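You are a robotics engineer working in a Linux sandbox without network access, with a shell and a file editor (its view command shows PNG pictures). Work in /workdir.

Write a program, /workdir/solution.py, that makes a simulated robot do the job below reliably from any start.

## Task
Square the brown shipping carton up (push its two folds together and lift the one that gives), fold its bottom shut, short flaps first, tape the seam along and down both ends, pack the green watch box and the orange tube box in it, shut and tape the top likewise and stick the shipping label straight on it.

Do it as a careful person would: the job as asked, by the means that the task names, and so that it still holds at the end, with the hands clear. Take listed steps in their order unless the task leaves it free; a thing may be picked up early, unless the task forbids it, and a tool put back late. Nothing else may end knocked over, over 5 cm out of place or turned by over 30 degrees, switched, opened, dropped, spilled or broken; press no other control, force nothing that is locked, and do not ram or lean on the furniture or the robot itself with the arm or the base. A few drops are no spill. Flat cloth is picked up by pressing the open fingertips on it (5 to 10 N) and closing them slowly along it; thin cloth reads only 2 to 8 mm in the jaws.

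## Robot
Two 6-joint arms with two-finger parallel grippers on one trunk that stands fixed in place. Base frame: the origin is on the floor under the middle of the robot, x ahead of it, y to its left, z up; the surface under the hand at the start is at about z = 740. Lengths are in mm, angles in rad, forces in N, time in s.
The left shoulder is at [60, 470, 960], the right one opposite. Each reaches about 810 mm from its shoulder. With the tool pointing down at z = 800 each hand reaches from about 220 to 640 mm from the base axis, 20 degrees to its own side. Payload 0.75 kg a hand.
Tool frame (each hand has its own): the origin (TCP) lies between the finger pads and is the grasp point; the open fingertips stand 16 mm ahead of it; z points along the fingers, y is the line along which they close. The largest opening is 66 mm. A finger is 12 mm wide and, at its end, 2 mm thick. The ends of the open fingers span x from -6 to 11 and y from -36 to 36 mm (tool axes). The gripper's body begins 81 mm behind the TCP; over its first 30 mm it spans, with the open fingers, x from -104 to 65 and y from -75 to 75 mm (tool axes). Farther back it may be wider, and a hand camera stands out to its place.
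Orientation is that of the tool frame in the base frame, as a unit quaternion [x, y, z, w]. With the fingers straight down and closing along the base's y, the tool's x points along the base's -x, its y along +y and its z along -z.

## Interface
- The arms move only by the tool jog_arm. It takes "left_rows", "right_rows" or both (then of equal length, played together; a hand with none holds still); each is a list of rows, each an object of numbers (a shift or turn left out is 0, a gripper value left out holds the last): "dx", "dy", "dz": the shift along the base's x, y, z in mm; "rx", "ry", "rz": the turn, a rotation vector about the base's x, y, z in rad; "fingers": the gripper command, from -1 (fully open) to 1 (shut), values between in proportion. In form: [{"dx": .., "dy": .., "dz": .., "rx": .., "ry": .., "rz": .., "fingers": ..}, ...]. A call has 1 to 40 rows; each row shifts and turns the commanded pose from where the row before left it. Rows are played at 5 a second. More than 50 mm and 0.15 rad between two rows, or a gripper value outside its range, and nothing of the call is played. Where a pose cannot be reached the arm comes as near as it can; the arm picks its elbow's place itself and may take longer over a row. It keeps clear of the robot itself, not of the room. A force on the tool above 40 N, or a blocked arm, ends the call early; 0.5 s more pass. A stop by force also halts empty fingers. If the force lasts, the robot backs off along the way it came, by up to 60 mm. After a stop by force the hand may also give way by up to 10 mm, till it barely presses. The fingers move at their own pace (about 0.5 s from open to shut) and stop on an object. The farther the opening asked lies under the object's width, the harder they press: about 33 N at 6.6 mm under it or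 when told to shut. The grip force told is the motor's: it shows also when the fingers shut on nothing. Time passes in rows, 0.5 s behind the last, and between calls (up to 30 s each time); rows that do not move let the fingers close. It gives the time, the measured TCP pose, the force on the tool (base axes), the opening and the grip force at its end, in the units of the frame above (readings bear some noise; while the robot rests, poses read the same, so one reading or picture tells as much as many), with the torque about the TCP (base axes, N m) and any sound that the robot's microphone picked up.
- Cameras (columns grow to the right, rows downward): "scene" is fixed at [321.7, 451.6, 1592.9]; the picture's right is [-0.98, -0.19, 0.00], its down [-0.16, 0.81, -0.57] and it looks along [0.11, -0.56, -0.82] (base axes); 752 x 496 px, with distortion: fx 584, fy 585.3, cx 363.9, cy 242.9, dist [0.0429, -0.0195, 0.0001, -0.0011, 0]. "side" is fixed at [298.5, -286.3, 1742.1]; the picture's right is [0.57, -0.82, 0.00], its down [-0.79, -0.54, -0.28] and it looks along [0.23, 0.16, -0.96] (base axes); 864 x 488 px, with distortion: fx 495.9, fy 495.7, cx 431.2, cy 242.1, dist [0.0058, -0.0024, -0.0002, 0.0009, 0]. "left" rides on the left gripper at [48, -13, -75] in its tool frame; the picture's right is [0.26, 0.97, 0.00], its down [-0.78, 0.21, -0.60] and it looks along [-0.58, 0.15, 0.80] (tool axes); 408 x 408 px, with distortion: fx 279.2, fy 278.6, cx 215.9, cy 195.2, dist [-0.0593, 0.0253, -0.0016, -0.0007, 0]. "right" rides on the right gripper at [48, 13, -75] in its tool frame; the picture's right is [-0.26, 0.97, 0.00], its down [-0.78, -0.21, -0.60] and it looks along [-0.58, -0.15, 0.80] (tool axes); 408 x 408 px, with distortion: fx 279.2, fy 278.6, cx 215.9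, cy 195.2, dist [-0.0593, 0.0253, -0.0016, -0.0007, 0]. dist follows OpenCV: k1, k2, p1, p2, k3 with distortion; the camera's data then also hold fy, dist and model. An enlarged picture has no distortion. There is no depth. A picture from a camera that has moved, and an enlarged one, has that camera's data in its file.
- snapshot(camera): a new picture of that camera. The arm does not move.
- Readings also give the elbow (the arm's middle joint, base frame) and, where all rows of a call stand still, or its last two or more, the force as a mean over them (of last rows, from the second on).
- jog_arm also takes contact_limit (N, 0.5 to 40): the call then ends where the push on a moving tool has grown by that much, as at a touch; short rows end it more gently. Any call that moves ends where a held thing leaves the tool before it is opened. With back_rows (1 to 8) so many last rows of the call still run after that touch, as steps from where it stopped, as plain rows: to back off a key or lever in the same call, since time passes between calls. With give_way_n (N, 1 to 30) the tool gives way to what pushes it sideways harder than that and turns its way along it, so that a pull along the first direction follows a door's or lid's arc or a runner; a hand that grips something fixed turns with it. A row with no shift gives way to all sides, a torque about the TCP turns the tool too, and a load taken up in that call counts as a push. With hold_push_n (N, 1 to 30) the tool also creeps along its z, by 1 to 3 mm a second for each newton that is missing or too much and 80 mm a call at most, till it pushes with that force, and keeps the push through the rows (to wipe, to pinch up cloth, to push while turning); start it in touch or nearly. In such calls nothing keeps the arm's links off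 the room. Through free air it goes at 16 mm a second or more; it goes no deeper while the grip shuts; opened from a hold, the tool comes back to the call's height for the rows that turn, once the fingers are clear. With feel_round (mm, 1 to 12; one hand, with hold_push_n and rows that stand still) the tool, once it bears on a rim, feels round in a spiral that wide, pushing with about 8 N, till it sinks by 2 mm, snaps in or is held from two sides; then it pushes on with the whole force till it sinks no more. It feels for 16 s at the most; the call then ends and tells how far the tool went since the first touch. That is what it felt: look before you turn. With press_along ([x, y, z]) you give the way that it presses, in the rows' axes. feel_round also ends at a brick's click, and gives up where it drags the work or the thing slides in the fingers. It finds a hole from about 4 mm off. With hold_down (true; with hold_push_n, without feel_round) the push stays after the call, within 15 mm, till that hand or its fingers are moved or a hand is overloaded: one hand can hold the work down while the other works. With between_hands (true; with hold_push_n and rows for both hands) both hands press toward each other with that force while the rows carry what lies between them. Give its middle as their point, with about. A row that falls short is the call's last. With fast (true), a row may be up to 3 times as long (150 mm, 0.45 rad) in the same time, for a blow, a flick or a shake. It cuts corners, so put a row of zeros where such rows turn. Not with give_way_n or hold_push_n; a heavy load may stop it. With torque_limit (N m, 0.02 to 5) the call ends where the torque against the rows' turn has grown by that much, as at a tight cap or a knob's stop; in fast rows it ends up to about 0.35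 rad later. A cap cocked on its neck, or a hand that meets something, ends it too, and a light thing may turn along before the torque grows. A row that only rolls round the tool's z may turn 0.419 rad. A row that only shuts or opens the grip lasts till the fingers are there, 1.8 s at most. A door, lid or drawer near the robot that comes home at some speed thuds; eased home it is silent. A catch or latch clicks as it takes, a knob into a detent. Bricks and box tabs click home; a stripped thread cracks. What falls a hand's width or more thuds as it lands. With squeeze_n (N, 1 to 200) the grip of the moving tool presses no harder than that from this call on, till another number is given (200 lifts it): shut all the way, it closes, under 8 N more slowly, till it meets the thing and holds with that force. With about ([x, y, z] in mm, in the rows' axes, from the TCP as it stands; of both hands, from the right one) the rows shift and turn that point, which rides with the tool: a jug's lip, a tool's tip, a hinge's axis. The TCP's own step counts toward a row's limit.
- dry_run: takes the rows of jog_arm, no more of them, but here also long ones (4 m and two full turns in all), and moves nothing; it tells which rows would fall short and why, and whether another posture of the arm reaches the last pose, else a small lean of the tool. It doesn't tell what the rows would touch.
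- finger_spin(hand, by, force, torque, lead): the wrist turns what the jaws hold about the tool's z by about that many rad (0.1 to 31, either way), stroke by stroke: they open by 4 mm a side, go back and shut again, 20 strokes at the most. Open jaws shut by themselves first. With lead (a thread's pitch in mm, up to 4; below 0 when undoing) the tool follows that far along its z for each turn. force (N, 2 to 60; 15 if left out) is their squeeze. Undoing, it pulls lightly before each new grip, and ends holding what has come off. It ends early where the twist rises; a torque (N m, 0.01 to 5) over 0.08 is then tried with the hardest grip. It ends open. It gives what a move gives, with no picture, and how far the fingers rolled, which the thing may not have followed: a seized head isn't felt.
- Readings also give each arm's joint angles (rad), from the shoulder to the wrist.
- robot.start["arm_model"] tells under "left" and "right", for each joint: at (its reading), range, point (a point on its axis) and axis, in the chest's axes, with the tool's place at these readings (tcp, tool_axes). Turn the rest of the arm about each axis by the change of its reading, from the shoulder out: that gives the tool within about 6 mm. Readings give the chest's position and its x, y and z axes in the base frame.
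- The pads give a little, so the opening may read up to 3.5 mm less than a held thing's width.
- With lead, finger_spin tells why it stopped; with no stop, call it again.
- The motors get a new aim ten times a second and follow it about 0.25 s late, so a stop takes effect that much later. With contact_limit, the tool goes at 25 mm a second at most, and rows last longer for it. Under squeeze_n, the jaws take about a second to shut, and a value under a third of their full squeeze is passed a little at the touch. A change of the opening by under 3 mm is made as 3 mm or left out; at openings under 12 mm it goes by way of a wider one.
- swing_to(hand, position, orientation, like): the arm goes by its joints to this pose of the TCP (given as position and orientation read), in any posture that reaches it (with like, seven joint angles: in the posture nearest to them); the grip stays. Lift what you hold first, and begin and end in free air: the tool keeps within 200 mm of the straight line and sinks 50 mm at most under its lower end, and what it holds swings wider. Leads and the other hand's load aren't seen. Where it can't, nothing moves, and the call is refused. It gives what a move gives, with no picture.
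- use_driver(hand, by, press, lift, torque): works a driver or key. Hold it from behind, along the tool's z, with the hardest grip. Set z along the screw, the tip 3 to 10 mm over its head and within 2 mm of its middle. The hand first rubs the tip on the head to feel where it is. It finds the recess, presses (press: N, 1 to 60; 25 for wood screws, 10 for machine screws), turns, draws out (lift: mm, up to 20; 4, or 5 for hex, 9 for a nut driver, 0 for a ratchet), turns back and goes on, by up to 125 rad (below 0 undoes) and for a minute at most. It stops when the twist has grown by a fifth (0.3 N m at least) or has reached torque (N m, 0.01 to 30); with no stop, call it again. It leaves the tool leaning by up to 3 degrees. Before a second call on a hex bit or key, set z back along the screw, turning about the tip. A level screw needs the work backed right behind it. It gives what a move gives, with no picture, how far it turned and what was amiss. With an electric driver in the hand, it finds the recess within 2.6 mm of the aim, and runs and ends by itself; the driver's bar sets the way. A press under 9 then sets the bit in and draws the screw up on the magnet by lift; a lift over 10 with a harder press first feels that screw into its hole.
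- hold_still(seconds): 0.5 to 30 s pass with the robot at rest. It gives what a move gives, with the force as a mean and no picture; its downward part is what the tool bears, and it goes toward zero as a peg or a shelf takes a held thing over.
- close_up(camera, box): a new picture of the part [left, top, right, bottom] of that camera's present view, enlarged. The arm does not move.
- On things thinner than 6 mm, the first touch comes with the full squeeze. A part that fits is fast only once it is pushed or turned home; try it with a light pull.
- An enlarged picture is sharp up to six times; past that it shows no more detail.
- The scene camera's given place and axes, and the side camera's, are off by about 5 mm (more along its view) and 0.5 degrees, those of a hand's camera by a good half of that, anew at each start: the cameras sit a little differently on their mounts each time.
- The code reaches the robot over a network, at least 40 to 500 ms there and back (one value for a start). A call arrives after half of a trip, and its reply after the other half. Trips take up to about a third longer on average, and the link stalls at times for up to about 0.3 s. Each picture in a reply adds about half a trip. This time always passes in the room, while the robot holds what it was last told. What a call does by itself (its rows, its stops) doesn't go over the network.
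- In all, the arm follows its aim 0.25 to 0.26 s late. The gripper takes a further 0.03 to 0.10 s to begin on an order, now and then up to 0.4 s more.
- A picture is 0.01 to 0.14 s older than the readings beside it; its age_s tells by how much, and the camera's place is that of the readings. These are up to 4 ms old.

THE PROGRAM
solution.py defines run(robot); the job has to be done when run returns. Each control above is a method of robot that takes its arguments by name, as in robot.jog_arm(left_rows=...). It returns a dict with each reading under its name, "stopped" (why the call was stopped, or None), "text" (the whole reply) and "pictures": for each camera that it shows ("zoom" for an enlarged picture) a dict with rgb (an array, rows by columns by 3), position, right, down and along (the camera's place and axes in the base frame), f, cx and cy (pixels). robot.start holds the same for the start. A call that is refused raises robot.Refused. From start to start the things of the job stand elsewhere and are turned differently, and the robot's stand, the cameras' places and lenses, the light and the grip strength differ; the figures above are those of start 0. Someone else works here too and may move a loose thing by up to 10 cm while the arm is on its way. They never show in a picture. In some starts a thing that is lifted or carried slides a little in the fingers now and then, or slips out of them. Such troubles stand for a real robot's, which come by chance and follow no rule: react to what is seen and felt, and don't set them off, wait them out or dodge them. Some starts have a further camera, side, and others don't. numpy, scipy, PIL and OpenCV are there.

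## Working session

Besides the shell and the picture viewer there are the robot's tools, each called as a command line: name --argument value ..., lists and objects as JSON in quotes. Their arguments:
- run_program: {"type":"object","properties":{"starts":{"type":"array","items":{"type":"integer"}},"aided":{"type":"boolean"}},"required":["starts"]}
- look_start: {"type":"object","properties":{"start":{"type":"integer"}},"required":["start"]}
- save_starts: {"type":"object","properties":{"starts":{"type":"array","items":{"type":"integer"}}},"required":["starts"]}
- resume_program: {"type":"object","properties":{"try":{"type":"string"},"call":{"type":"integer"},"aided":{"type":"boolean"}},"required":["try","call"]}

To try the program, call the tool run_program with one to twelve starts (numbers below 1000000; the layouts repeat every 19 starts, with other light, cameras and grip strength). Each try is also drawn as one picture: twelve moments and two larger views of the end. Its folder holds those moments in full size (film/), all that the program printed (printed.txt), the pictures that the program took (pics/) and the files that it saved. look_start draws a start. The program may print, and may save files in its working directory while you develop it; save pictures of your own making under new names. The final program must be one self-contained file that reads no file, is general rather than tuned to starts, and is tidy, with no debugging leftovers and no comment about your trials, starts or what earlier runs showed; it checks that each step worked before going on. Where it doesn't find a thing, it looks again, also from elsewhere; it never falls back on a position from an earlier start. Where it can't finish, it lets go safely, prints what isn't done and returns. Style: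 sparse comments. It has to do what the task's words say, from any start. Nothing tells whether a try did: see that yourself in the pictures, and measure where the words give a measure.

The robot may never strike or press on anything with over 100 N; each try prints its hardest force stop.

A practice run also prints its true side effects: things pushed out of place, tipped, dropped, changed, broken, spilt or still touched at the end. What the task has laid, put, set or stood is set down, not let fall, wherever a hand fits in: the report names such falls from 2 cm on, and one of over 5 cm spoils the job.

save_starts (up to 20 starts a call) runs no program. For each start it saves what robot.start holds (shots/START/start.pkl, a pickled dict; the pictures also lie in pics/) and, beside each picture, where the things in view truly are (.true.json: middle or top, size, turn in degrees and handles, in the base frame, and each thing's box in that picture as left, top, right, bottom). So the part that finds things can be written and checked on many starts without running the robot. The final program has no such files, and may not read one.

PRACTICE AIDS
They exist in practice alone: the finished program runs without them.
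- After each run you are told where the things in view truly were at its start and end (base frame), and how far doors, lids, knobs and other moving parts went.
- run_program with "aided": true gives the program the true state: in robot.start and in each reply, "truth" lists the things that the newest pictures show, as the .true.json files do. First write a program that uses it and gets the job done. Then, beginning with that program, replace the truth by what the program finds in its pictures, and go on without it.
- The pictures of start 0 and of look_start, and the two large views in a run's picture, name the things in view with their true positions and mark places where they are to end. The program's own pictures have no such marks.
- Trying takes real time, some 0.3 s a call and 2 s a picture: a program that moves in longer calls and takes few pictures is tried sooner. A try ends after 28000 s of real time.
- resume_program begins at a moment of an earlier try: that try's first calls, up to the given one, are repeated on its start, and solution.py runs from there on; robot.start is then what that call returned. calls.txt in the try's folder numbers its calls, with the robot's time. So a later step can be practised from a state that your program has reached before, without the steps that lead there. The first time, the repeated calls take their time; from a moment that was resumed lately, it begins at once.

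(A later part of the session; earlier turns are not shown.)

```bash
cd /workdir; cat dev/lg; cat dev/mk.sh; cat dev/exp.py
```

```text
#!/bin/bash
# lg [run prefix] [grep pattern]
r=${1:-$(ls /workdir/runs | tail -1 | cut -c1-3)}
for d in $(ls -dv /workdir/runs/${r}*); do echo "#### $(basename $d)"; grep -E "${2:-.}" $d/log.txt; grep -A12 Traceback $d/printed.txt | tail -8; done
#!/bin/bash
# mk.sh [run-dir-prefix stage]   (embeds the checkpoint after that stage)
cd /workdir; cat src/[0-8]*.py dev/xlib.py dev/xjob.py > solution.py
python3 - "$@" >> solution.py <<'P'
import sys,glob,pickle,zlib
a=sys.argv[1:]
if len(a)>1:
    d=sorted(glob.glob('/workdir/runs/%s'%a[0]) or glob.glob('/workdir/runs/%s*'%a[0]))[-1]; b=open(d+'/ck%02d.pkl'%int(a[1]),'rb').read()
    print('STATE =',repr(b)); s=pickle.loads(zlib.decompress(b)); sys.stderr.write('resume %s call %d after %s\n'%(d.split('/')[-1],s['n'],s['done'][-1]))
else: print('STATE = None')
P
cat dev/exp.py >> solution.py; python3 -m py_compile solution.py
class Dev(Truthful, Job):
    labels = ('laying',)


def run(robot):
    xrun(robot, Dev, 99, STATE)
```

```bash
cd /workdir && cat dev/xjob.py | head -120; grep -nE "astride|nip " runs/097_start111/log.txt | head -30; grep -nE "nipped" runs/097_start111/log.txt
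```

```text
class Counting:
    def __init__(self, robot, n=0):
        self.robot, self.n, self.start, self.Refused = robot, n, robot.start, robot.Refused

    def __getattr__(self, name):
        f = getattr(self.robot, name)
        def call(**k):
            self.n += 1
            return f(**k)
        return call


def tblock(t, grow=0):
    return block(vec(*t['centre']), rot_z(rad(t['yaw'])), vec(*t['size']) + grow)


class Truthful:
    def note(self, tag=''):
        c = self.true_carton(False)
        loc = (lambda a: (a.point - c.p) @ c.R) if c else (lambda a: a.point)
        if SIM: return
        print('%-10s t=%.0f' % (tag, self.rig.last['time_s']), *[v for a in (self.left, self.right) if not c or norm(loc(a)) < 330 for v in (a.name[0].upper(), np.round(loc(a)).astype(int), np.round(a.force).astype(int))], 'op %.1f %.1f' % (self.left.opening, self.right.opening),
              *((np.round(c.p).astype(int), 'yaw %.0f tilt %.0f skew %.0f' % (np.degrees(np.arctan2(c.R[1, 0], c.R[0, 0])), np.degrees(np.arccos(c.R[2, 2])), c.skew), np.round(np.nan_to_num(c.upper, nan=999)).astype(int), np.round(np.nan_to_num(c.lower, nan=999)).astype(int)) if c else (angs(), [TR['carton'].get(k) for k in ('centre', 'yaw', 'tilt')])))
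        if tag in ('gripped', 'lifted', 'low', 'set', 'packed') and c:
            print('      ', *[v for n in ('green watch box', 'orange tube box') if n in TR for v in (n[:5], np.round((vec(*TR[n]['centre']) - c.p) @ c.R), TR[n]['yaw'], TR[n]['tilt'])], 'op', self.left.opening, self.rig.last['left_grip_force'])
        if tag in getattr(self, 'labels', ()):
            arm = self.left
            self.rig.zoom('scene', self.carton.at(0, 30, 20), 130)
            t = TR.get('shipping label'); print('      label', t and {k: t[k] for k in ('centre', 'yaw', 'tilt', 'size', 'foot_top_z') if k in t}, t and c and np.round((vec(*t['centre']) - c.p) @ c.R), arm.opening)
        if tag in getattr(self, 'shots', ()):
            self.rig.look('scene')
        if tag in getattr(self, 'zooms', ()):
            for n in self.rig.fixed: self.rig.zoom(n, self.carton.p, 190)
        if self.right.weight[0] and 'handles' in TR.get('red tape gun', {}) and c:
            p, R = self.right.pose; G = R @ GUN_HOLD.T; t = TR['red tape gun']; c0 = vec(*t['centre'])
            turn = np.cross(unit(G @ vec(-93.4, -17, 0)), unit(vec(*t['handles'][0]) - c0)); roller = c0 + rot(turn) @ G @ ROLLER
            print('      roller', np.round((roller - c.p) @ c.R).astype(int), 'off in gun', np.round((roller - p - G @ (ROLLER - GUN_GRIP)) @ G).astype(int), 'turn', np.round(np.degrees(turn @ G), 1), 'T', np.round(self.rig.last['right_torque'], 1), 'gauge %.1f' % self.swivel)

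    def chosen(self, arm, way_for, best):
        print('  choose', arm.name, getattr(way_for, 'func', way_for).__name__, 'room %.1f' % best[0], tuple(getattr(o, '__name__', o) for o in best[1]), best[3])
        if best[0] < 8:
            things, how = self.asked; q = best[3]; T = things(*best[1]) if callable(things) else things
            for i, pose in enumerate(best[2]):
                q, room = arm.solve(*pose, q); parts = arm_solids(arm, q, np.broadcast_to(how.get('opening'), len(best[2]))[i]); k = how.get('skip', 0)
                g = gaps(parts[k:], T); h = gaps(parts[:-2], TRUNK) - 10; j = gaps(T, parts[k:]).argmin()
                if min(g.min(), h.min(), 150 * room, 150 * (abs(q[4]) - 0.25)) < best[0] + 4 or room < 0:
                    print('     pose', i, pose[0], 'q', q, 'room %.2f' % room, 'part', g.argmin() + k, 'gap %.1f' % g.min(), 'to', T[j, :8].mean(0), 'trunk', h.argmin(), '%.1f' % h.min())

    def choose(self, arm, way_for, options, things, least=2, **how):
        self.asked = things, how
        return super().choose(arm, way_for, options, things, least, **how)

    def true_carton(self, look=True):
        if SIM: return self.carton
        if look:
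            self.rig.look('scene')
        t = lambda n, k: vec(*TR['carton ' + n][k])
        try:
            f, b = vec(*TR['carton']['centre']), t('back wall', 'centre')
            down = unit(t('left wall', 'axis')); ex = unit(t('left wall', 'pivot') - t('back wall', 'pivot'))
        except KeyError:
            return None
        a = lambda n: TR.get('carton ' + n + ' flap', {}).get('now', np.nan)
        bottom, top = ([a(w + ' ' + e) for w in ('left', 'front', 'right', 'back')] for e in ('bottom', 'top'))
        if abs(down[2]) < 0.7: return None
        R = frame(down, np.cross(down, ex)); skew = 90 - ang('left wall')
        if down[2] < 0:
            R = R * (-1, 1, -1); skew = -skew
            bottom, top = [[v[2], v[1], v[0], v[3]] for v in (top, bottom)]
        return Carton((f + b) / 2 + 53 * R[:, 2], R, skew, bottom, top)

    def dump(self, tag, views, **more):
        self.dumps = getattr(self, 'dumps', 0) + 1
        if not SIM: pickle.dump(dict(views=pack_views(views), TR=TR, things=self.things, poses=self.poses, **more), open('d%03d_%s.pkl' % (self.dumps, tag), 'wb'))

    def matched(self, name, views, pose, clear, shown, like):
        t = true_pose(name); sym = 180 if name in GOODS else 360
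        print('  match %-7s' % name, np.round(pose[:2]).astype(int), '%4.0f' % np.degrees(pose[2]), 'views %d clear %.2f shown %.1f like %.2f' % (len(views), clear, shown, like),
              '' if t is None else 'err %s %.0f' % (np.round(pose[:2] - t[:2]).astype(int), (np.degrees(pose[2] - t[2]) + sym / 2) % sym - sym / 2))
        self.dump(name, views, pose=pose)

    def adjust(self, pose, sights):
        pose, mis = super().adjust(pose, sights)
        print('  calib', [n[0] for n, _, _ in sights], np.round(mis, 1).tolist())
        if 'carton left wall' in TR or 'carton' in TR:
            GAUGE[:] = np.zeros(3), 0.0
            TR.update({n: gauged(t) for n, t in RAW.items()}); t = true_flat()
            GAUGE[1] = wrap(pose[2] - t[2]); GAUGE[0] = np.r_[pose[:2] - rot_z(GAUGE[1])[:2, :2] @ t[:2], 0]
            TR.update({n: gauged(t) for n, t in RAW.items()})
            print('  gauge', pose[:2] - t[:2], np.degrees(GAUGE[1]).round(2))
        return pose, mis

    def see_raised_flap(self):
        if SIM:
            self.n_flap = getattr(self, 'n_flap', -44) + 44; return min(self.n_flap, int(ARGS[0]) if ARGS else 44)
        a = super().see_raised_flap(); pose = self.poses['flat']
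        print('  flap', a, 'true', -TR.get('carton back bottom flap', {}).get('now', 0))
        self.dump('flap', self.seen, pose=pose)
        return a

    def recover(self, why):
        print('TROUBLE', why); self.note('trouble')
        if SIM: raise why
        return super().recover(why)

    def planned(self, what):
        print('  planned', what)

    def survey(self):
        if not SIM:
            super().survey(); print('  edge', self.edge); return
        self.edge = LAYOUT['edge']; self.rests = dict(green=(9, 0, 0), orange=(9, 0, 0))
        self.things = {'table': solids(corners((180, 1100), (-900, 900), (300, TABLE)))}
        for n, p in LAYOUT['poses'].items(): self.lay(n, p)
        self.park(self.left); self.park(self.right)

    def still_there(self, name, *a):
        return self.poses[name] if SIM else super().still_there(name, *a)
67:astride    t=322 R [ 83 -10 -38] [1 1 4] op 0.0 65.9 [374 -97 922] yaw 3 tilt 0 skew 3 [123  -1   0 -42] [0 1 0 0]
69:nip 0.3    t=325 R [ 84 -10 -41] [2 2 2] op 0.0 46.4 [378 -98 922] yaw 4 tilt 0 skew 3 [132  -1   0 -42] [0 1 0 0]
71:nip 0.7    t=327 R [ 93 -11 -36] [-4 -4 -1] op 0.0 28.8 [ 373 -100  923] yaw 4 tilt 1 skew 3 [143  -1   0 -42] [0 1 0 0]
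73:nip 1.0    t=330 R [102 -11 -36] [-1 -1  0] op 0.0 11.8 [ 372 -101  923] yaw 5 tilt 1 skew 4 [166  -1   0 -42] [0 1 0 0]
96:astride    t=392 R [-82  13 -36] [1 0 4] op 0.0 65.9 [375 -99 922] yaw 4 tilt 0 skew 3 [ 93  -1 124 -42] [0 1 0 1]
97:nip 0.3    t=394 R [-85  13 -39] [4 4 1] op 0.0 46.7 [371 -99 922] yaw 4 tilt 0 skew 3 [ 93  -1 132 -42] [0 1 0 1]
98:nip 0.7    t=396 R [-93  14 -39] [2 2 0] op 0.0 30.7 [ 373 -100  922] yaw 4 tilt 0 skew 3 [ 93  -1 145 -42] [0 1 0 1]
100:nip 1.0    t=398 R [-102   15  -39] [ 2  2 -2] op 0.0 11.5 [ 375 -101  922] yaw 4 tilt 0 skew 3 [ 93  -1 168 -42] [0 1 0 1]
74:nipped     t=334 R [82 -9 53] [-6 -4 -1] op 0.0 65.9 [ 375 -100  922] yaw 4 tilt 0 skew 3 [126  -1   0 -42] [0 1 0 0]
101:nipped     t=402 R [-75  13 -43] [ 0  0 -3] op 0.0 65.9 [ 366 -102 1006] yaw 5 tilt 1 skew 3 [ 93  -1 123 -42] [0 1 0 1]
```

```bash
cd /workdir && ls runs/096_start114 runs/096_start117; head -c 1500 runs/096_start114/calls.txt; echo; cat runs/096_start114/printed.txt; cat runs/096_start117/printed.txt
```

```text
runs/096_start114:
calls.txt
film
film.png
pics
printed.txt
solution.py

runs/096_start117:
calls.txt
film
film.png
pics
printed.txt
solution.py
1 2.4 s jog_arm
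2 5.8 s jog_arm
3 5.8 s snapshot
4 6.0 s snapshot
5 6.5 s close_up
6 6.7 s close_up
7 10.1 s jog_arm
8 13.5 s jog_arm
9 13.5 s snapshot
10 15.5 s jog_arm
11 15.6 s snapshot
12 19.2 s jog_arm
13 19.3 s snapshot
14 24.0 s jog_arm
15 24.0 s snapshot
16 32.8 s jog_arm
17 34.9 s jog_arm
18 35.0 s snapshot
19 36.6 s jog_arm
20 36.6 s snapshot
21 42.9 s jog_arm
22 45.2 s jog_arm
23 45.2 s snapshot
24 49.0 s jog_arm
25 49.0 s snapshot
26 52.2 s jog_arm
27 52.3 s snapshot
28 58.7 s jog_arm
29 58.8 s snapshot
30 67.6 s jog_arm
31 72.0 s jog_arm
32 72.0 s snapshot
33 74.0 s jog_arm
34 74.1 s snapshot
35 78.6 s jog_arm
36 78.7 s snapshot
37 78.8 s snapshot
38 81.7 s jog_arm
39 81.8 s close_up
40 81.9 s close_up
41 82.0 s snapshot
42 85.5 s jog_arm
43 85.6 s close_up
44 85.8 s close_up
45 85.9 s snapshot
46 88.4 s snapshot
47 88.5 s snapshot
48 91.7 s jog_arm
49 96.0 s jog_arm
50 96.0 s close_up
51 96.2 s close_up
52 96.3 s snapshot
53 99.3 s jog_arm
54 99.4 s close_up
55 99.5 s close_up
56 100.8 s jog_arm
57 101.6 s jog_arm
58 102.4 s jog_arm
59 103.2 s jog_arm
60 104.3 s jog_arm
61 109.3 s jog_arm
62 110.5 s jog_arm
63 111.7 s jog_arm
64 113.2 s jog_arm
65 115.0 s jog_arm
66 119.0 s jog_arm
67 119.0 s close_up
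68 119.2 s close_up
69 119.3 s snapshot
70 128.2 s jog_arm
71 132.3 s jog_arm
72 136.3 s jog_arm
73 136.4 s close_up
74 136.5 s close_up
75 136.7 s snapshot
76 136.8 s snapshot
77 138.1 s jog_arm
78 138.9 s jog_arm
79 139.7 s jog_arm
80 140.4 s jog_arm
81 141.3 s j
Trying again to square the carton: the flap did not come up.
The carton is packed, taped and labelled.
Trying again to fold the long flaps of the bottom and tape them: something slipped out of the right hand.
Trying again to fold the long flaps of the top and tape them: something slipped out of the right hand.
Trying again to fold the long flaps of the top and tape them: the gun is not to be seen.
Trying again to fold the long flaps of the top and tape them: the gun is not to be seen.
Trying again to fold the long flaps of the top and tape them: the gun is not to be seen.
Trying again to fold the long flaps of the top and tape them: the gun is not to be seen.
Trying again to fold the long flaps of the top and tape them: the gun is not to be seen.
Trying again to fold the long flaps of the top and tape them: the gun is not to be seen.
Trying again to fold the long flaps of the top and tape them: the gun is not to be seen.
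Trying again to fold the long flaps of the top and tape them: the gun is not to be seen.
Stopped: the gun is not to be seen. Not done: fold the long flaps of the top and tape them; stick the label on; put the tape gun back and clear the hands.
```

```bash
cd /workdir && grep -hE -A2 "^gun down" runs/097_start114/log.txt | cut -c1-220; echo; grep -E "force on|STOP|stopped" runs/097_start114/log.txt | cut -c1-200 | head -20; echo; grep -c "slipped out of the right" runs/0[6-9]*/log.txt | grep -v ":0"; sed -n 1,60p dev/xlib.py
```

```text
gun down   t=488 L [ 8 50  4] [ 1  0 15] op 0.0 21.8 [ 405 -108  922] yaw 4 tilt 0 skew -0 [91 90 91 90] [0 0 0 1]
  fit  views 3 clear 0.32 shown 3.0 err [ 0 -1  0] 0 skew 2 [ 0  0 -1  0]
seen       t=509 R [ -81 -119   57] [ 0  0 -2] op 0.0 65.9 [ 405 -107  922] yaw 4 tilt 0 skew -0 [90 90 91 90] [0 1 0 1]
--
gun down   t=1017 L [ 8 51  3] [ 3 -4 12] op 0.0 21.8 [400 -97 848] yaw 2 tilt 0 skew 0 [90 90 90 90] [90 90 90 90]
  NOTE stopped in row 1 (right hand): the force on the tool passed its limit at 40 N (the readings are from after the stop); the commanded pose is now the measured one
  fit  views 3 clear 0.31 shown 3.0 err [ 0 -1  0] -1 skew -0 [0 0 0 0]

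  NOTE stopped in row 1 (right hand): the force on the tool passed its limit at 40 N (the readings are from after the stop); the commanded pose is now the measured one

runs/061_start43/log.txt:1
runs/061_start44/log.txt:2
runs/066_start44/log.txt:1
runs/074_start57/log.txt:1
runs/075_start57/log.txt:2
runs/075_start64/log.txt:2
runs/077_start61/log.txt:1
runs/078_start61/log.txt:1
runs/082_start82/log.txt:1
runs/095_start104/log.txt:1


import pickle, time, zlib
np.set_printoptions(precision=2, suppress=True, linewidth=200)
_log = []


def print(*a):
    _log.append(' '.join(str(x) for x in a))
    open('log.txt', 'w').write('\n'.join(_log) + '\n')


JOBS = []
TR, RAW, GAUGE = {}, {}, [np.zeros(3), 0.0]
_heard = Rig.heard


def gauged(t):
    R = rot_z(GAUGE[1]); t = dict(t)
    for k in ('centre', 'pivot'):
        if k in t: t[k] = R @ vec(*t[k]) + GAUGE[0]
    if 'handles' in t: t['handles'] = [R @ vec(*h) + GAUGE[0] for h in t['handles']]
    if 'axis' in t: t['axis'] = R @ vec(*t['axis'])
    if 'yaw' in t: t['yaw'] = t['yaw'] + math.degrees(GAUGE[1])
    return t


def heard(self, r):
    for t in (r.get('truth') or []):
        n = t['name'].replace('brown shipping ', ''); RAW[n] = t; TR[n] = gauged(t)
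    for k, n in NAMES.items():
        job = JOBS and JOBS[0]
        if job and k in job.things and k in job.poses and n in TR and any(t['name'] == n for t in r.get('truth') or []):
            d = true_pose(k)[:2] - job.poses[k][:2]
            if norm(d) > 14 and (k, tuple(np.round(d / 10))) not in JOBS:
                JOBS.append((k, tuple(np.round(d / 10)))); print('  MOVED', k, np.round(d), 'yaw', round(TR[n]['yaw']), 'tilt', TR[n].get('tilt'), 'z', TR[n]['centre'][2], 't=%.0f' % getattr(self, 'last', {}).get('time_s', 0))
    if 'left_position' in r:
        self.last = r
        self.calls = getattr(self, 'calls', 0) + 1
        extra = [l for l in r['text'].split('\n') if not l.startswith(('left_', 'right_', 'chest', 'time_s', 'left joints', 'right joints', 'truth', 'stops so far'))]
        if any(extra) and self.calls > 1:
            print('  NOTE', ' / '.join(extra)[:200])
    return _heard(self, r)


Rig.heard = heard


def show(rig, arm, tag=''):
    p, R = arm.pose
    print(tag, arm.name[0], 't=%.0f' % rig.last['time_s'], p, 'lag', arm.goal[0] - p, 'a%.1f' % np.degrees(norm(unrot(R @ arm.goal[1].T))), 'F', arm.force, 'op', arm.opening)


def true_flat():
    if 'carton' not in TR:
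        a = rad(TR['carton left wall']['yaw']) if 0 else math.atan2(*(TR['carton back wall']['centre'] - TR['carton left wall']['centre'])[1::-1])
        return vec(*(TR['carton left wall']['centre'][:2] + 105 * rot_z(a)[:2, 0]), a)
    c = TR['carton']; a = rad(c['yaw'])
    return vec(c['centre'][0] + 75 * math.cos(a), c['centre'][1] + 75 * math.sin(a), a)
```

```bash
cd /workdir && for r in 061_start43 061_start44 066_start44 074_start57 075_start57 075_start64 077_start61 078_start61 082_start82 095_start104; do echo "## $r"; grep -E -B3 -A6 "slipped out of the right" runs/$r/log.txt | grep -vE "choose|fit  views" | cut -c1-170 | head -24; tail -1 runs/$r/log.txt | cut -c1-150; done 2>&1 | head -150
```

```text
## 061_start43
taped      t=1198 L [ 9 48  2] [ 2  2 16] R [-152   -1   45] [ 1  0 -6] op 0.0 21.9 [370 -98 848] yaw 2 tilt 0 skew -0 [92 90 92 90] [90 90 90 90]
      roller [-146   -3   37] off in gun [10 -4  2] turn [ 0.4 -2.4 -0.6] T [ 0.1  0.2 -0. ]
  NOTE heard: thud / stopped in row 25 (right hand): the held thing left the tool; the commanded pose is now the measured one
TROUBLE something slipped out of the right hand
trouble    t=1204 L [ 9 48  2] [0 0 1] op 0.0 0.0 [370 -98 848] yaw 2 tilt 0 skew -0 [92 90 92 90] [90 90 90 90]
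seen       t=1220 R [ 21 -82 108] [0 0 2] op 0.0 65.6 [370 -98 848] yaw 2 tilt 0 skew -0 [92 90 92 90] [90 90 90 90]
  fit? views 2 clear 0.31 shown 1.3 err [1 0 0] 1 skew 0 [-2  0 -2  0]
== end t=1568 calls 844 cpu 80
## 061_start44
gun        t=428 L [ -4 -12   2] [ 0  2 12] op 0.0 21.8 [ 404 -117  922] yaw 6 tilt 0 skew 0 [92 88 92 90] [ 0 -1  0  2]
      roller [ 188 -387   37] off in gun [-3 -1  4] turn [ 0.3 -1.4 -0.1] T [-0.1  0.2  0. ]
  NOTE heard: thud / stopped in row 5 (right hand): the held thing left the tool; the commanded pose is now the measured one
TROUBLE something slipped out of the right hand
trouble    t=430 L [ -4 -12   3] [ 2 -2  3] op 0.0 0.0 [ 404 -117  922] yaw 6 tilt 0 skew 0 [91 88 90 90] [ 0 -1  0  3]
seen       t=446 R [ 11 -61 150] [-2  0 -2] op 0.0 65.5 [ 397 -107  922] yaw 5 tilt 0 skew 2 [90 52 89 53] [0 2 0 1]
  fit? views 1 clear 0.39 shown 0.8 err [1 1 0] 0 skew -0 [ 6  0  3 -1]
--
gun        t=518 L [ -2 -17   2] [0 1 8] op 0.0 21.8 [ 398 -108  922] yaw 5 tilt 0 skew 2 [90 87 90 90] [0 1 0 1]
      roller [ 266 -427   17] off in gun [ 0  8 -3] turn [-0.2  1.1  2.7] T [-0.1  0.3 -0. ]
  NOTE heard: thud / stopped (right hand): the held thing left the tool; the commanded pose is now the measured one
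TROUBLE something slipped out of the right hand
trouble    t=521 L [ -2 -18   4] [0 0 4] op 0.0 0.0 [ 398 -108  922] yaw 5 tilt 0 skew 2 [90 86 90 89] [0 1 0 2]
GAVE UP the right hand cannot reach [ 536. -469.  925.]
trouble    t=523 L [ -2 -18   4] [ 1 -1  5] op 0.0 0.0 [ 398 -108  922] yaw 6 tilt 0 skew 2 [90 86 90 89] [0 1 0 2]
trouble    t=523 L [ -2 -18   4] [ 1 -1  5] op 0.0 0.0 [ 398 -108  922] yaw 6 tilt 0 skew 2 [90 86 90 89] [0 1 0 2]
## 066_start44
taped      t=604 L [ 7 50  2] [ 2  2 11] R [-149   -9   45] [-1  1 -6] op 0.0 22.5 [ 405 -112  922] yaw 6 tilt 0 skew 1 [90 90 90 90] [0 2 0 1]
      roller [-157  -17   34] off in gun [ -2 -14   8] turn [ 0.3 -1.7 -2.6] T [ 0.   0.2 -0.1]
  NOTE heard: snap, thud / stopped in row 21 (right hand): the held thing left the tool; the commanded pose is now the measured one
TROUBLE something slipped out of the right hand
trouble    t=610 L [ 7 50  2] [1 0 2] op 0.0 0.0 [ 405 -112  922] yaw 6 tilt 0 skew 1 [90 90 90 90] [0 1 0 1]
seen       t=630 R [ -1 -46  97] [-2 -1 -1] op 0.0 65.8 [ 405 -112  922] yaw 6 tilt 0 skew 1 [90 90 90 90] [0 1 0 1]
  fit? views 1 clear 0.30 shown 0.7 err [ 1 -1  0] 2 skew 1 [0 0 0 0]
== end t=1004 calls 601 cpu 17
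## 074_start57
taped      t=1337 L [11 49  3] [ 1  1 16] R [-145   17   44] [ 0  0 -8] op 0.0 22.0 [ 406 -128  848] yaw 5 tilt 0 skew -2 [91 90 90 90] [90 90 90 90]
      roller [-165  -11   22] off in gun [ -8 -28  29] turn [ 1.4 -7.6 -8. ] T [ 0.1  0.2 -0.1]
  NOTE heard: snap, thud / stopped in row 22 (right hand): the held thing left the tool; the commanded pose is now the measured one
TROUBLE something slipped out of the right hand
trouble    t=1342 L [11 48  3] [0 1 4] op 0.0 0.0 [ 406 -128  848] yaw 5 tilt 0 skew -2 [91 90 90 90] [90 90 90 90]
seen       t=1357 R [ 21 -37  71] [0 0 2] op 0.0 65.9 [ 406 -128  848] yaw 5 tilt 0 skew -2 [91 90 90 90] [90 90 90 90]
  fit? views 2 clear 0.27 shown 1.3 err [1 0 0] 1 skew 2 [-1  0  0  0]
trouble    t=1494 L [ -7 -22   3] [-1  3  8] op 0.0 65.9 [ 406 -128  848] yaw 5 tilt 0 skew -2 [91 90 90 90] [90 90 90 90]
## 075_start57
  match gun     [ 498 -507]   11 views 4 clear 0.65 shown 3.3 like 0.99 err [-3  0] 0
  match gun     [ 498 -507]    8 views 4 clear 0.64 shown 2.0 like 0.99 err [-2  0] -2
  NOTE stopped in row 10 (right hand): the held thing left the tool; the commanded pose is now the measured one
TROUBLE something slipped out of the right hand
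trouble    t=443 L [ -3 -14   4] [-1  0  4] op 0.0 0.0 [ 412 -109  922] yaw 3 tilt 0 skew 1 [90 87 90 90] [0 0 0 1]
seen       t=464 R [  13 -119  100] [0 0 1] op 0.0 65.7 [ 410 -100  922] yaw 3 tilt 0 skew 2 [88 51 89 53] [0 2 0 0]
  fit? views 2 clear 0.39 shown 1.6 err [1 0 0] -0 skew 0 [ 0  1 -1 -1]
--
taped      t=589 L [ 8 52  4] [ 1  0 14] R [-148   -1   49] [ 0  1 -7] op 0.0 22.1 [ 411 -101  922] yaw 4 tilt 0 skew 2 [90 90 90 90] [0 1 0 0]
      roller [-158  -13   33] off in gun [ -3 -19  12] turn [ 0.6 -3.2 -4.9] T [0.1 0.3 0.1]
  NOTE heard: snap, thud / stopped in row 18 (right hand): the held thing left the tool; the commanded pose is now the measured one
TROUBLE something slipped out of the right hand
trouble    t=594 L [ 8 51  4] [-1  0  2] op 0.0 0.0 [ 411 -101  922] yaw 4 tilt 0 skew 2 [90 90 90 90] [0 1 0 0]
seen       t=618 R [-90 -35  81] [ 0  0 -1] op 0.0 65.7 [ 411 -101  922] yaw 4 tilt 0 skew 2 [90 90 90 90] [0 1 0 0]
trouble    t=860 L [-10 -21   4] [-1  1  7] op 0.0 65.7 [402 -94 922] yaw 0 tilt 0 skew 2 [90 90 90 90] [0 0 0 2]
## 075_start64
taped      t=999 L [11 51  2] [ 1  1 16] R [-146   -3   50] [ 0  0 -7] op 0.0 22.1 [369 -97 922] yaw -1 tilt 0 skew 0 [91 90 91 90] [0 0 0 2]
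      roller [-154  -15   39] off in gun [ -3 -14  12] turn [ 0.6 -3.3 -3.3] T [0.1 0.3 0.1]
  NOTE heard: thud / stopped in row 24 (right hand): the held thing left the tool; the commanded pose is now the measured one
TROUBLE something slipped out of the right hand
trouble    t=1005 L [11 51  3] [0 0 0] op 0.0 0.0 [369 -97 922] yaw -1 tilt 0 skew 0 [91 90 91 90] [0 0 0 2]
seen       t=1021 R [  48 -110  106] [-2  0 -2] op 0.0 65.9 [369 -97 922] yaw -1 tilt 0 skew 0 [91 90 91 90] [0 0 0 2]
  fit? views 2 clear 0.27 shown 1.1 err [0 2 0] 2 skew 2 [-1  0 -1  0]
--
gun        t=1317 L [ -8 -20   2] [0 2 8] op 0.0 22.1 [369 -97 922] yaw 0 tilt 0 skew 0 [90 90 90 90] [0 1 0 2]
      roller [ 203 -371   38] off in gun [ 0 -6  4] turn [ 0.1 -0.5 -1.2] T [-0.2  0.3 -0. ]
  NOTE heard: thud / stopped in row 4 (right hand): the held thing left the tool; the commanded pose is now the measured one
TROUBLE something slipped out of the right hand
trouble    t=1319 L [ -8 -21   2] [-1  2  1] op 0.0 0.0 [369 -97 922] yaw 0 tilt 0 skew 0 [90 90 90 90] [0 1 0 2]
seen       t=1343 R [ -74 -131   58] [3 0 2] op 0.0 65.9 [369 -96 922] yaw 0 tilt 0 skew 0 [90 90 90 90] [0 1 0 1]
trouble    t=2347 R [ -44 -182   98] [1 0 1] op 0.0 65.7 [380 -89 922] yaw 4 tilt 0 skew -0 [90 90 90 90] [0 2 0 1]
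## 077_start61
  match gun     [ 390 -650]   11 views 4 clear 0.64 shown 2.4 like 0.99 err [3 1] 1
  match gun     [ 393 -656]   21 views 4 clear 0.67 shown 1.0 like 1.00 err [ 7 -5] 10
  NOTE stopped in row 10 (right hand): the held thing left the tool; the commanded pose is now the measured one
GAVE UP something slipped out of the right hand
trouble    t=1454 L [ -5 -18   2] [ 1 -1  2] op 0.0 0.0 [ 370 -181  922] yaw -0 tilt 0 skew 0 [90 90 90 90] [0 1 0 0]
trouble    t=1454 L [ -5 -18   2] [ 1 -1  2] op 0.0 0.0 [ 370 -181  922] yaw -0 tilt 0 skew 0 [90 90 90 90] [0 1 0 0]
## 078_start61
      roller [-99   2  40] off in gun [-2 -4 -6] turn [-0.1  0.5 -1.1] T [-0.1  0.2  0. ]
  NOTE heard: snap
  NOTE heard: thud, thud / stopped in row 5 (right hand): the held thing left the tool; the commanded pose is now the measured one
TROUBLE something slipped out of the right hand
trouble    t=479 L [14 51  3] [ 2 -2  1] op 0.0 0.0 [ 369 -206  922] yaw 5 tilt 0 skew -0 [90 90 90 90] [ 0  3  0 -1]
trouble    t=1162 L [ -6 -20   2] [-2  1  7] R [190 -71   2] [ 6 -1  9] op 0.0 64.3 [ 363 -186  922] yaw -2 tilt 0 skew -0 [90 90 90 90] [0 0 0 1]
## 082_start82
      roller [-153  -17   34] off in gun [  0 -16  21] turn [ 0.9 -5.  -4.2] T [ 0.1  0.2 -0. ]
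  TAPE (True,)
  NOTE heard: thud / stopped in row 19 (right hand): the held thing left the tool; the commanded pose is now the measured one
TROUBLE something slipped out of the right hand
trouble    t=955 L [13 48  3] [0 0 2] op 0.0 0.0 [398 -99 848] yaw -0 tilt 0 skew -1 [90 90 91 90] [90 90 90 90]
seen       t=974 R [ 23 -62 140] [-3 -2 -2] op 0.0 66.0 [398 -99 848] yaw -0 tilt 0 skew -1 [90 90 90 90] [90 90 90 90]
== 12 stick the label on t=974 calls 641 cpu 61
  match label   [606 189]    0 views 2 clear 0.70 shown 2.0 like 0.89 err [ 0 -1] 0
== end t=1084 calls 721 cpu 64
## 095_start104
      roller [-152   -3   40] off in gun [  1 -10  -1] turn [-0.1  0.5 -1.6] T [0.  0.3 0.2] gauge 7.0
  TAPE (True,)
  NOTE heard: thud / stopped in row 23 (right hand): the held thing left the tool; the commanded pose is now the measured one
TROUBLE something slipped out of the right hand
trouble    t=498 L [ 7 46  3] [-2  1  3] op 0.0 0.0 [ 381 -103  922] yaw 4 tilt 0 skew 1 [93 90 94 90] [0 1 0 1]
seen       t=513 R [ -4 -46 118] [-1 -2 -2] op 0.0 65.9 [ 381 -103  922] yaw 4 tilt 0 skew 1 [93 90 94 90] [0 1 0 1]
== 5 turn the carton over t=513 calls 303 cpu 40
  match gun     [ 419 -519]   -3 views 2 clear -0.13 shown 1.2 like -1.00 err [-122 -148] 10
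  match gun     [ 542 -370]  -11 views 2 clear 0.64 shown 2.0 like 1.00 err [2 1] 1
== end t=1174 calls 716 cpu 70
```

```bash
cd /workdir && grep -hE "force on" runs/0[7-9]*/log.txt | wc -l; for f in $(grep -lE "force on" runs/0[7-9]*/log.txt); do echo "## $f"; grep -E -B2 "force on" $f | grep -v "^ *roller" | cut -c1-130; done | head -90
```

```text
37
## runs/074_start58/log.txt
gun down   t=1488 L [12 49  3] [ 3 -2 14] op 0.0 21.6 [ 371 -104  848] yaw 3 tilt 0 skew -1 [90 90 90 90] [90 90 90 90]
  NOTE stopped in row 1 (right hand): the force on the tool passed its limit at 48 N (the readings are from after the stop); the c
## runs/074_start59/log.txt
ready      t=522 L [ -5 -13   2] [-2  1 17] R [141   1 -68] [ 2  1 -6] op 0.0 22.1 [415 -43 922] yaw 1 tilt 0 skew 0 [90 88 90 90]
  NOTE stopped in row 5 (right hand): the force on the tool passed its limit at 40 N (the readings are from after the stop); the c
--
trouble    t=524 L [ -5 -13   2] [-1  1  4] R [ 119  -14 -137] [-4 -3 -6] op 0.0 22.5 [415 -43 922] yaw 1 tilt 0 skew 0 [90 88 90 
  NOTE stopped in row 4 (right hand): the force on the tool passed its limit at 44 N (the readings are from after the stop); the c
TROUBLE the right hand was held up (stopped in row 4 (right hand): the force on the tool passed its limit at 44 N (the readings ar
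trouble    t=527 L [ -4 -14   5] [-2  1  3] R [ 168  -66 -157] [-8 -3 -5] op 0.0 21.8 [414 -43 922] yaw 1 tilt 0 skew 0 [90 86 90 
  NOTE stopped in row 4 (right hand): the force on the tool passed its limit at 40 N (the readings are from after the stop); the c
TROUBLE the right hand was held up (stopped in row 4 (right hand): the force on the tool passed its limit at 40 N (the readings ar
trouble    t=530 L [ -4 -16   8] [-1  2  3] R [ 196 -114 -180] [-6 -3 -3] op 0.0 22.0 [414 -42 922] yaw 1 tilt 0 skew 0 [89 84 89 
  NOTE stopped in row 3 (right hand): the force on the tool passed its limit at 52 N (the readings are from after the stop); the c
TROUBLE the right hand was held up (stopped in row 3 (right hand): the force on the tool passed its limit at 52 N (the readings ar
trouble    t=534 L [ -3 -18  10] [-1  0  2] op 0.0 21.8 [414 -42 922] yaw 1 tilt 0 skew 0 [89 82 89 83] [1 0 0 1]
  NOTE stopped (right hand): the force on the tool passed its limit at 56 N (the readings are from after the stop); the commanded 
## runs/074_start63/log.txt
taped      t=1556 L [  1 -17   2] [-1 -3 18] R [-140  -47   45] [ 1  0 -7] op 0.0 22.0 [396 -45 922] yaw -2 tilt 0 skew -0 [95 90 
  NOTE stopped in row 2 (right hand): the force on the tool passed its limit at 42 N (the readings are from after the stop); the c
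## runs/074_start66/log.txt
gun down   t=1791 L [ 8 41  2] [ 3  0 16] op 0.0 21.6 [ 368 -110  921] yaw 1 tilt 1 skew -0 [90 90 90 90] [ 1  1  0 13]
  NOTE stopped in row 1 (right hand): the force on the tool passed its limit at 40 N (the readings are from after the stop); the c
--
gun down   t=2250 L [-7  8  4] [-4  0 13] op 0.0 21.6 [355 -64 922] yaw -21 tilt 3 skew -0 [90 90 90 90] [ 0  1  0 13]
  NOTE stopped in row 1 (right hand): the force on the tool passed its limit at 40 N (the readings are from after the stop); the c
## runs/074_start67/log.txt
gun down   t=2678 L [10 51  3] [ 3  0 16] op 0.0 22.1 [ 372 -101  921] yaw 5 tilt 1 skew -0 [92 90 91 90] [ 1  2 -1 12]
  NOTE stopped in row 1 (right hand): the force on the tool passed its limit at 40 N (the readings are from after the stop); the c
## runs/086_start88/log.txt
  TAPE (True,)
  NOTE stopped in row 6 (right hand): the force on the tool passed its limit at 44 N (the readings are from after the stop); the c
## runs/086_start99/log.txt
  match orange  [288 101]    6 views 3 clear 0.38 shown 2.0 like 0.70 err [-3  3] 0
  match orange  [288  97]    7 views 3 clear 0.64 shown 2.0 like 0.82 err [-3 -1] 1
  NOTE heard: crack / stopped in row 1 (left hand): the force on the tool passed its limit at 47 N (the readings are from after th
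## runs/091_start100/log.txt
  choose left hold room 12.0 (-95, 52, 0.2) [ 1.02  0.9   1.1   0.2   0.48 -0.35]
  match flat    [ 434 -201]  -80 views 4 clear 0.67 shown 2.0 like 0.87 err [0 0] 0
  NOTE stopped in row 2 (right hand): the force on the tool passed its limit at 42 N (the readings are from after the stop); the c
## runs/091_start104/log.txt
  TAPE (True,)
  NOTE stopped in row 6 (right hand): the force on the tool changed by as much as was asked; the commanded pose now lies on the ro
## runs/091_start95/log.txt
ready      t=401 L [ -4 -15   2] [-4  2 17] R [146   2 -61] [-9 -4 -6] op 0.0 22.1 [ 419 -108  922] yaw 7 tilt 0 skew 1 [93 88 94 
  NOTE stopped in row 6 (right hand): the force on the tool passed its limit at 40 N (the readings are from after the stop); the c
--
trouble    t=403 L [ -4 -14   3] [ 1 -1  5] R [ 117   -2 -122] [-5 -3 -6] op 0.0 23.0 [ 419 -109  922] yaw 7 tilt 0 skew 1 [90 87 
  NOTE stopped in row 5 (right hand): the force on the tool passed its limit at 40 N (the readings are from after the stop); the c
TROUBLE the right hand was held up (stopped in row 5 (right hand): the force on the tool passed its limit at 40 N (the readings ar
trouble    t=406 L [ -4 -15   3] [0 1 2] R [ 178  -94 -146] [-10  -3  -5] op 0.0 22.4 [ 419 -109  922] yaw 7 tilt 0 skew 1 [90 87 
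  NOTE stopped in row 4 (right hand): the force on the tool passed its limit at 44 N (the readings are from after the stop); the c
TROUBLE the right hand was held up (stopped in row 4 (right hand): the force on the tool passed its limit at 44 N (the readings ar
--
ready      t=524 L [ -3 -19   2] [-4  0 13] R [146  -1 -68] [ 9  4 -2] op 0.0 22.1 [418 -96 922] yaw 8 tilt 0 skew 2 [90 87 90 90]
  NOTE stopped in row 5 (right hand): the force on the tool passed its limit at 40 N (the readings are from after the stop); the c
--
trouble    t=526 L [ -4 -19   3] [ 1 -1  4] R [ 121  -11 -129] [-6 -2 -6] op 0.0 22.7 [418 -96 922] yaw 8 tilt 0 skew 2 [90 86 90 
  NOTE stopped in row 4 (right hand): the force on the tool passed its limit at 45 N (the readings are from after the stop); the c
TROUBLE the right hand was held up (stopped in row 4 (right hand): the force on the tool passed its limit at 45 N (the readings ar
trouble    t=529 L [ -4 -19   5] [ 1 -1  4] R [ 147  -82 -155] [-9 -2 -5] op 0.0 22.1 [419 -97 922] yaw 8 tilt 0 skew 2 [90 84 90 
  NOTE stopped in row 4 (right hand): the force on the tool passed its limit at 40 N (the readings are from after the stop); the c
TROUBLE the right hand was held up (stopped in row 4 (right hand): the force on the tool passed its limit at 40 N (the readings ar
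trouble    t=532 L [ -4 -20   8] [ 1 -2  3] R [ 131 -136 -156] [-8 -2 -6] op 0.0 22.1 [419 -97 922] yaw 8 tilt 0 skew 2 [90 83 90 
  NOTE stopped in row 5 (right hand): the force on the tool passed its limit at 40 N (the readings are from after the stop); the c
TROUBLE the right hand was held up (stopped in row 5 (right hand): the force on the tool passed its limit at 40 N (the readings ar
trouble    t=535 L [ -4 -20   8] [-1  1  3] op 0.0 21.8 [419 -97 922] yaw 8 tilt 0 skew 2 [90 82 90 84] [2 0 0 3]
  NOTE stopped in row 5 (right hand): the force on the tool passed its limit at 40 N (the readings are from after the stop); the c
GAVE UP the right hand was held up (stopped in row 5 (right hand): the force on the tool passed its limit at 40 N (the readings ar
trouble    t=539 L [ -4 -21  10] [-1  2  3] op 0.0 21.8 [419 -97 922] yaw 8 tilt 0 skew 2 [90 81 90 82] [2 0 0 3]
  NOTE stopped in row 4 (right hand): the force on the tool passed its limit at 40 N (the readings are from after the stop); the c
  NOTE stopped in row 4 (right hand): the force on the tool passed its limit at 40 N (the readings are from after the stop); the c
## runs/093_start95/log.txt
      row [ 0.  0.  0.  0. -0.  0.] aimq [0.49 0.63 0.8  0.79 1.34 1.77] q [0.47 0.66 0.82 0.77 1.33 1.73]
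      row [ 0.  0.  0.  0. -0.  0.] aimq [0.49 0.63 0.8  0.79 1.34 1.77] q [0.47 0.66 0.82 0.77 1.33 1.73]
  NOTE stopped in row 5 (right hand): the force on the tool passed its limit at 40 N (the readings are from after the stop); the c
## runs/095_start105/log.txt
  TAPE (True,)
  NOTE stopped in row 7 (right hand): the force on the tool changed by as much as was asked; the commanded pose now lies on the ro
--
  TAPE (True,)
  NOTE stopped in row 7 (right hand): the force on the tool changed by as much as was asked; the commanded pose now lies on the ro
## runs/097_start114/log.txt
  TAPE (True,)
gun down   t=1017 L [ 8 51  3] [ 3 -4 12] op 0.0 21.8 [400 -97 848] yaw 2 tilt 0 skew 0 [90 90 90 90] [90 90 90 90]
  NOTE stopped in row 1 (right hand): the force on the tool passed its limit at 40 N (the readings are from after the stop); the c
```

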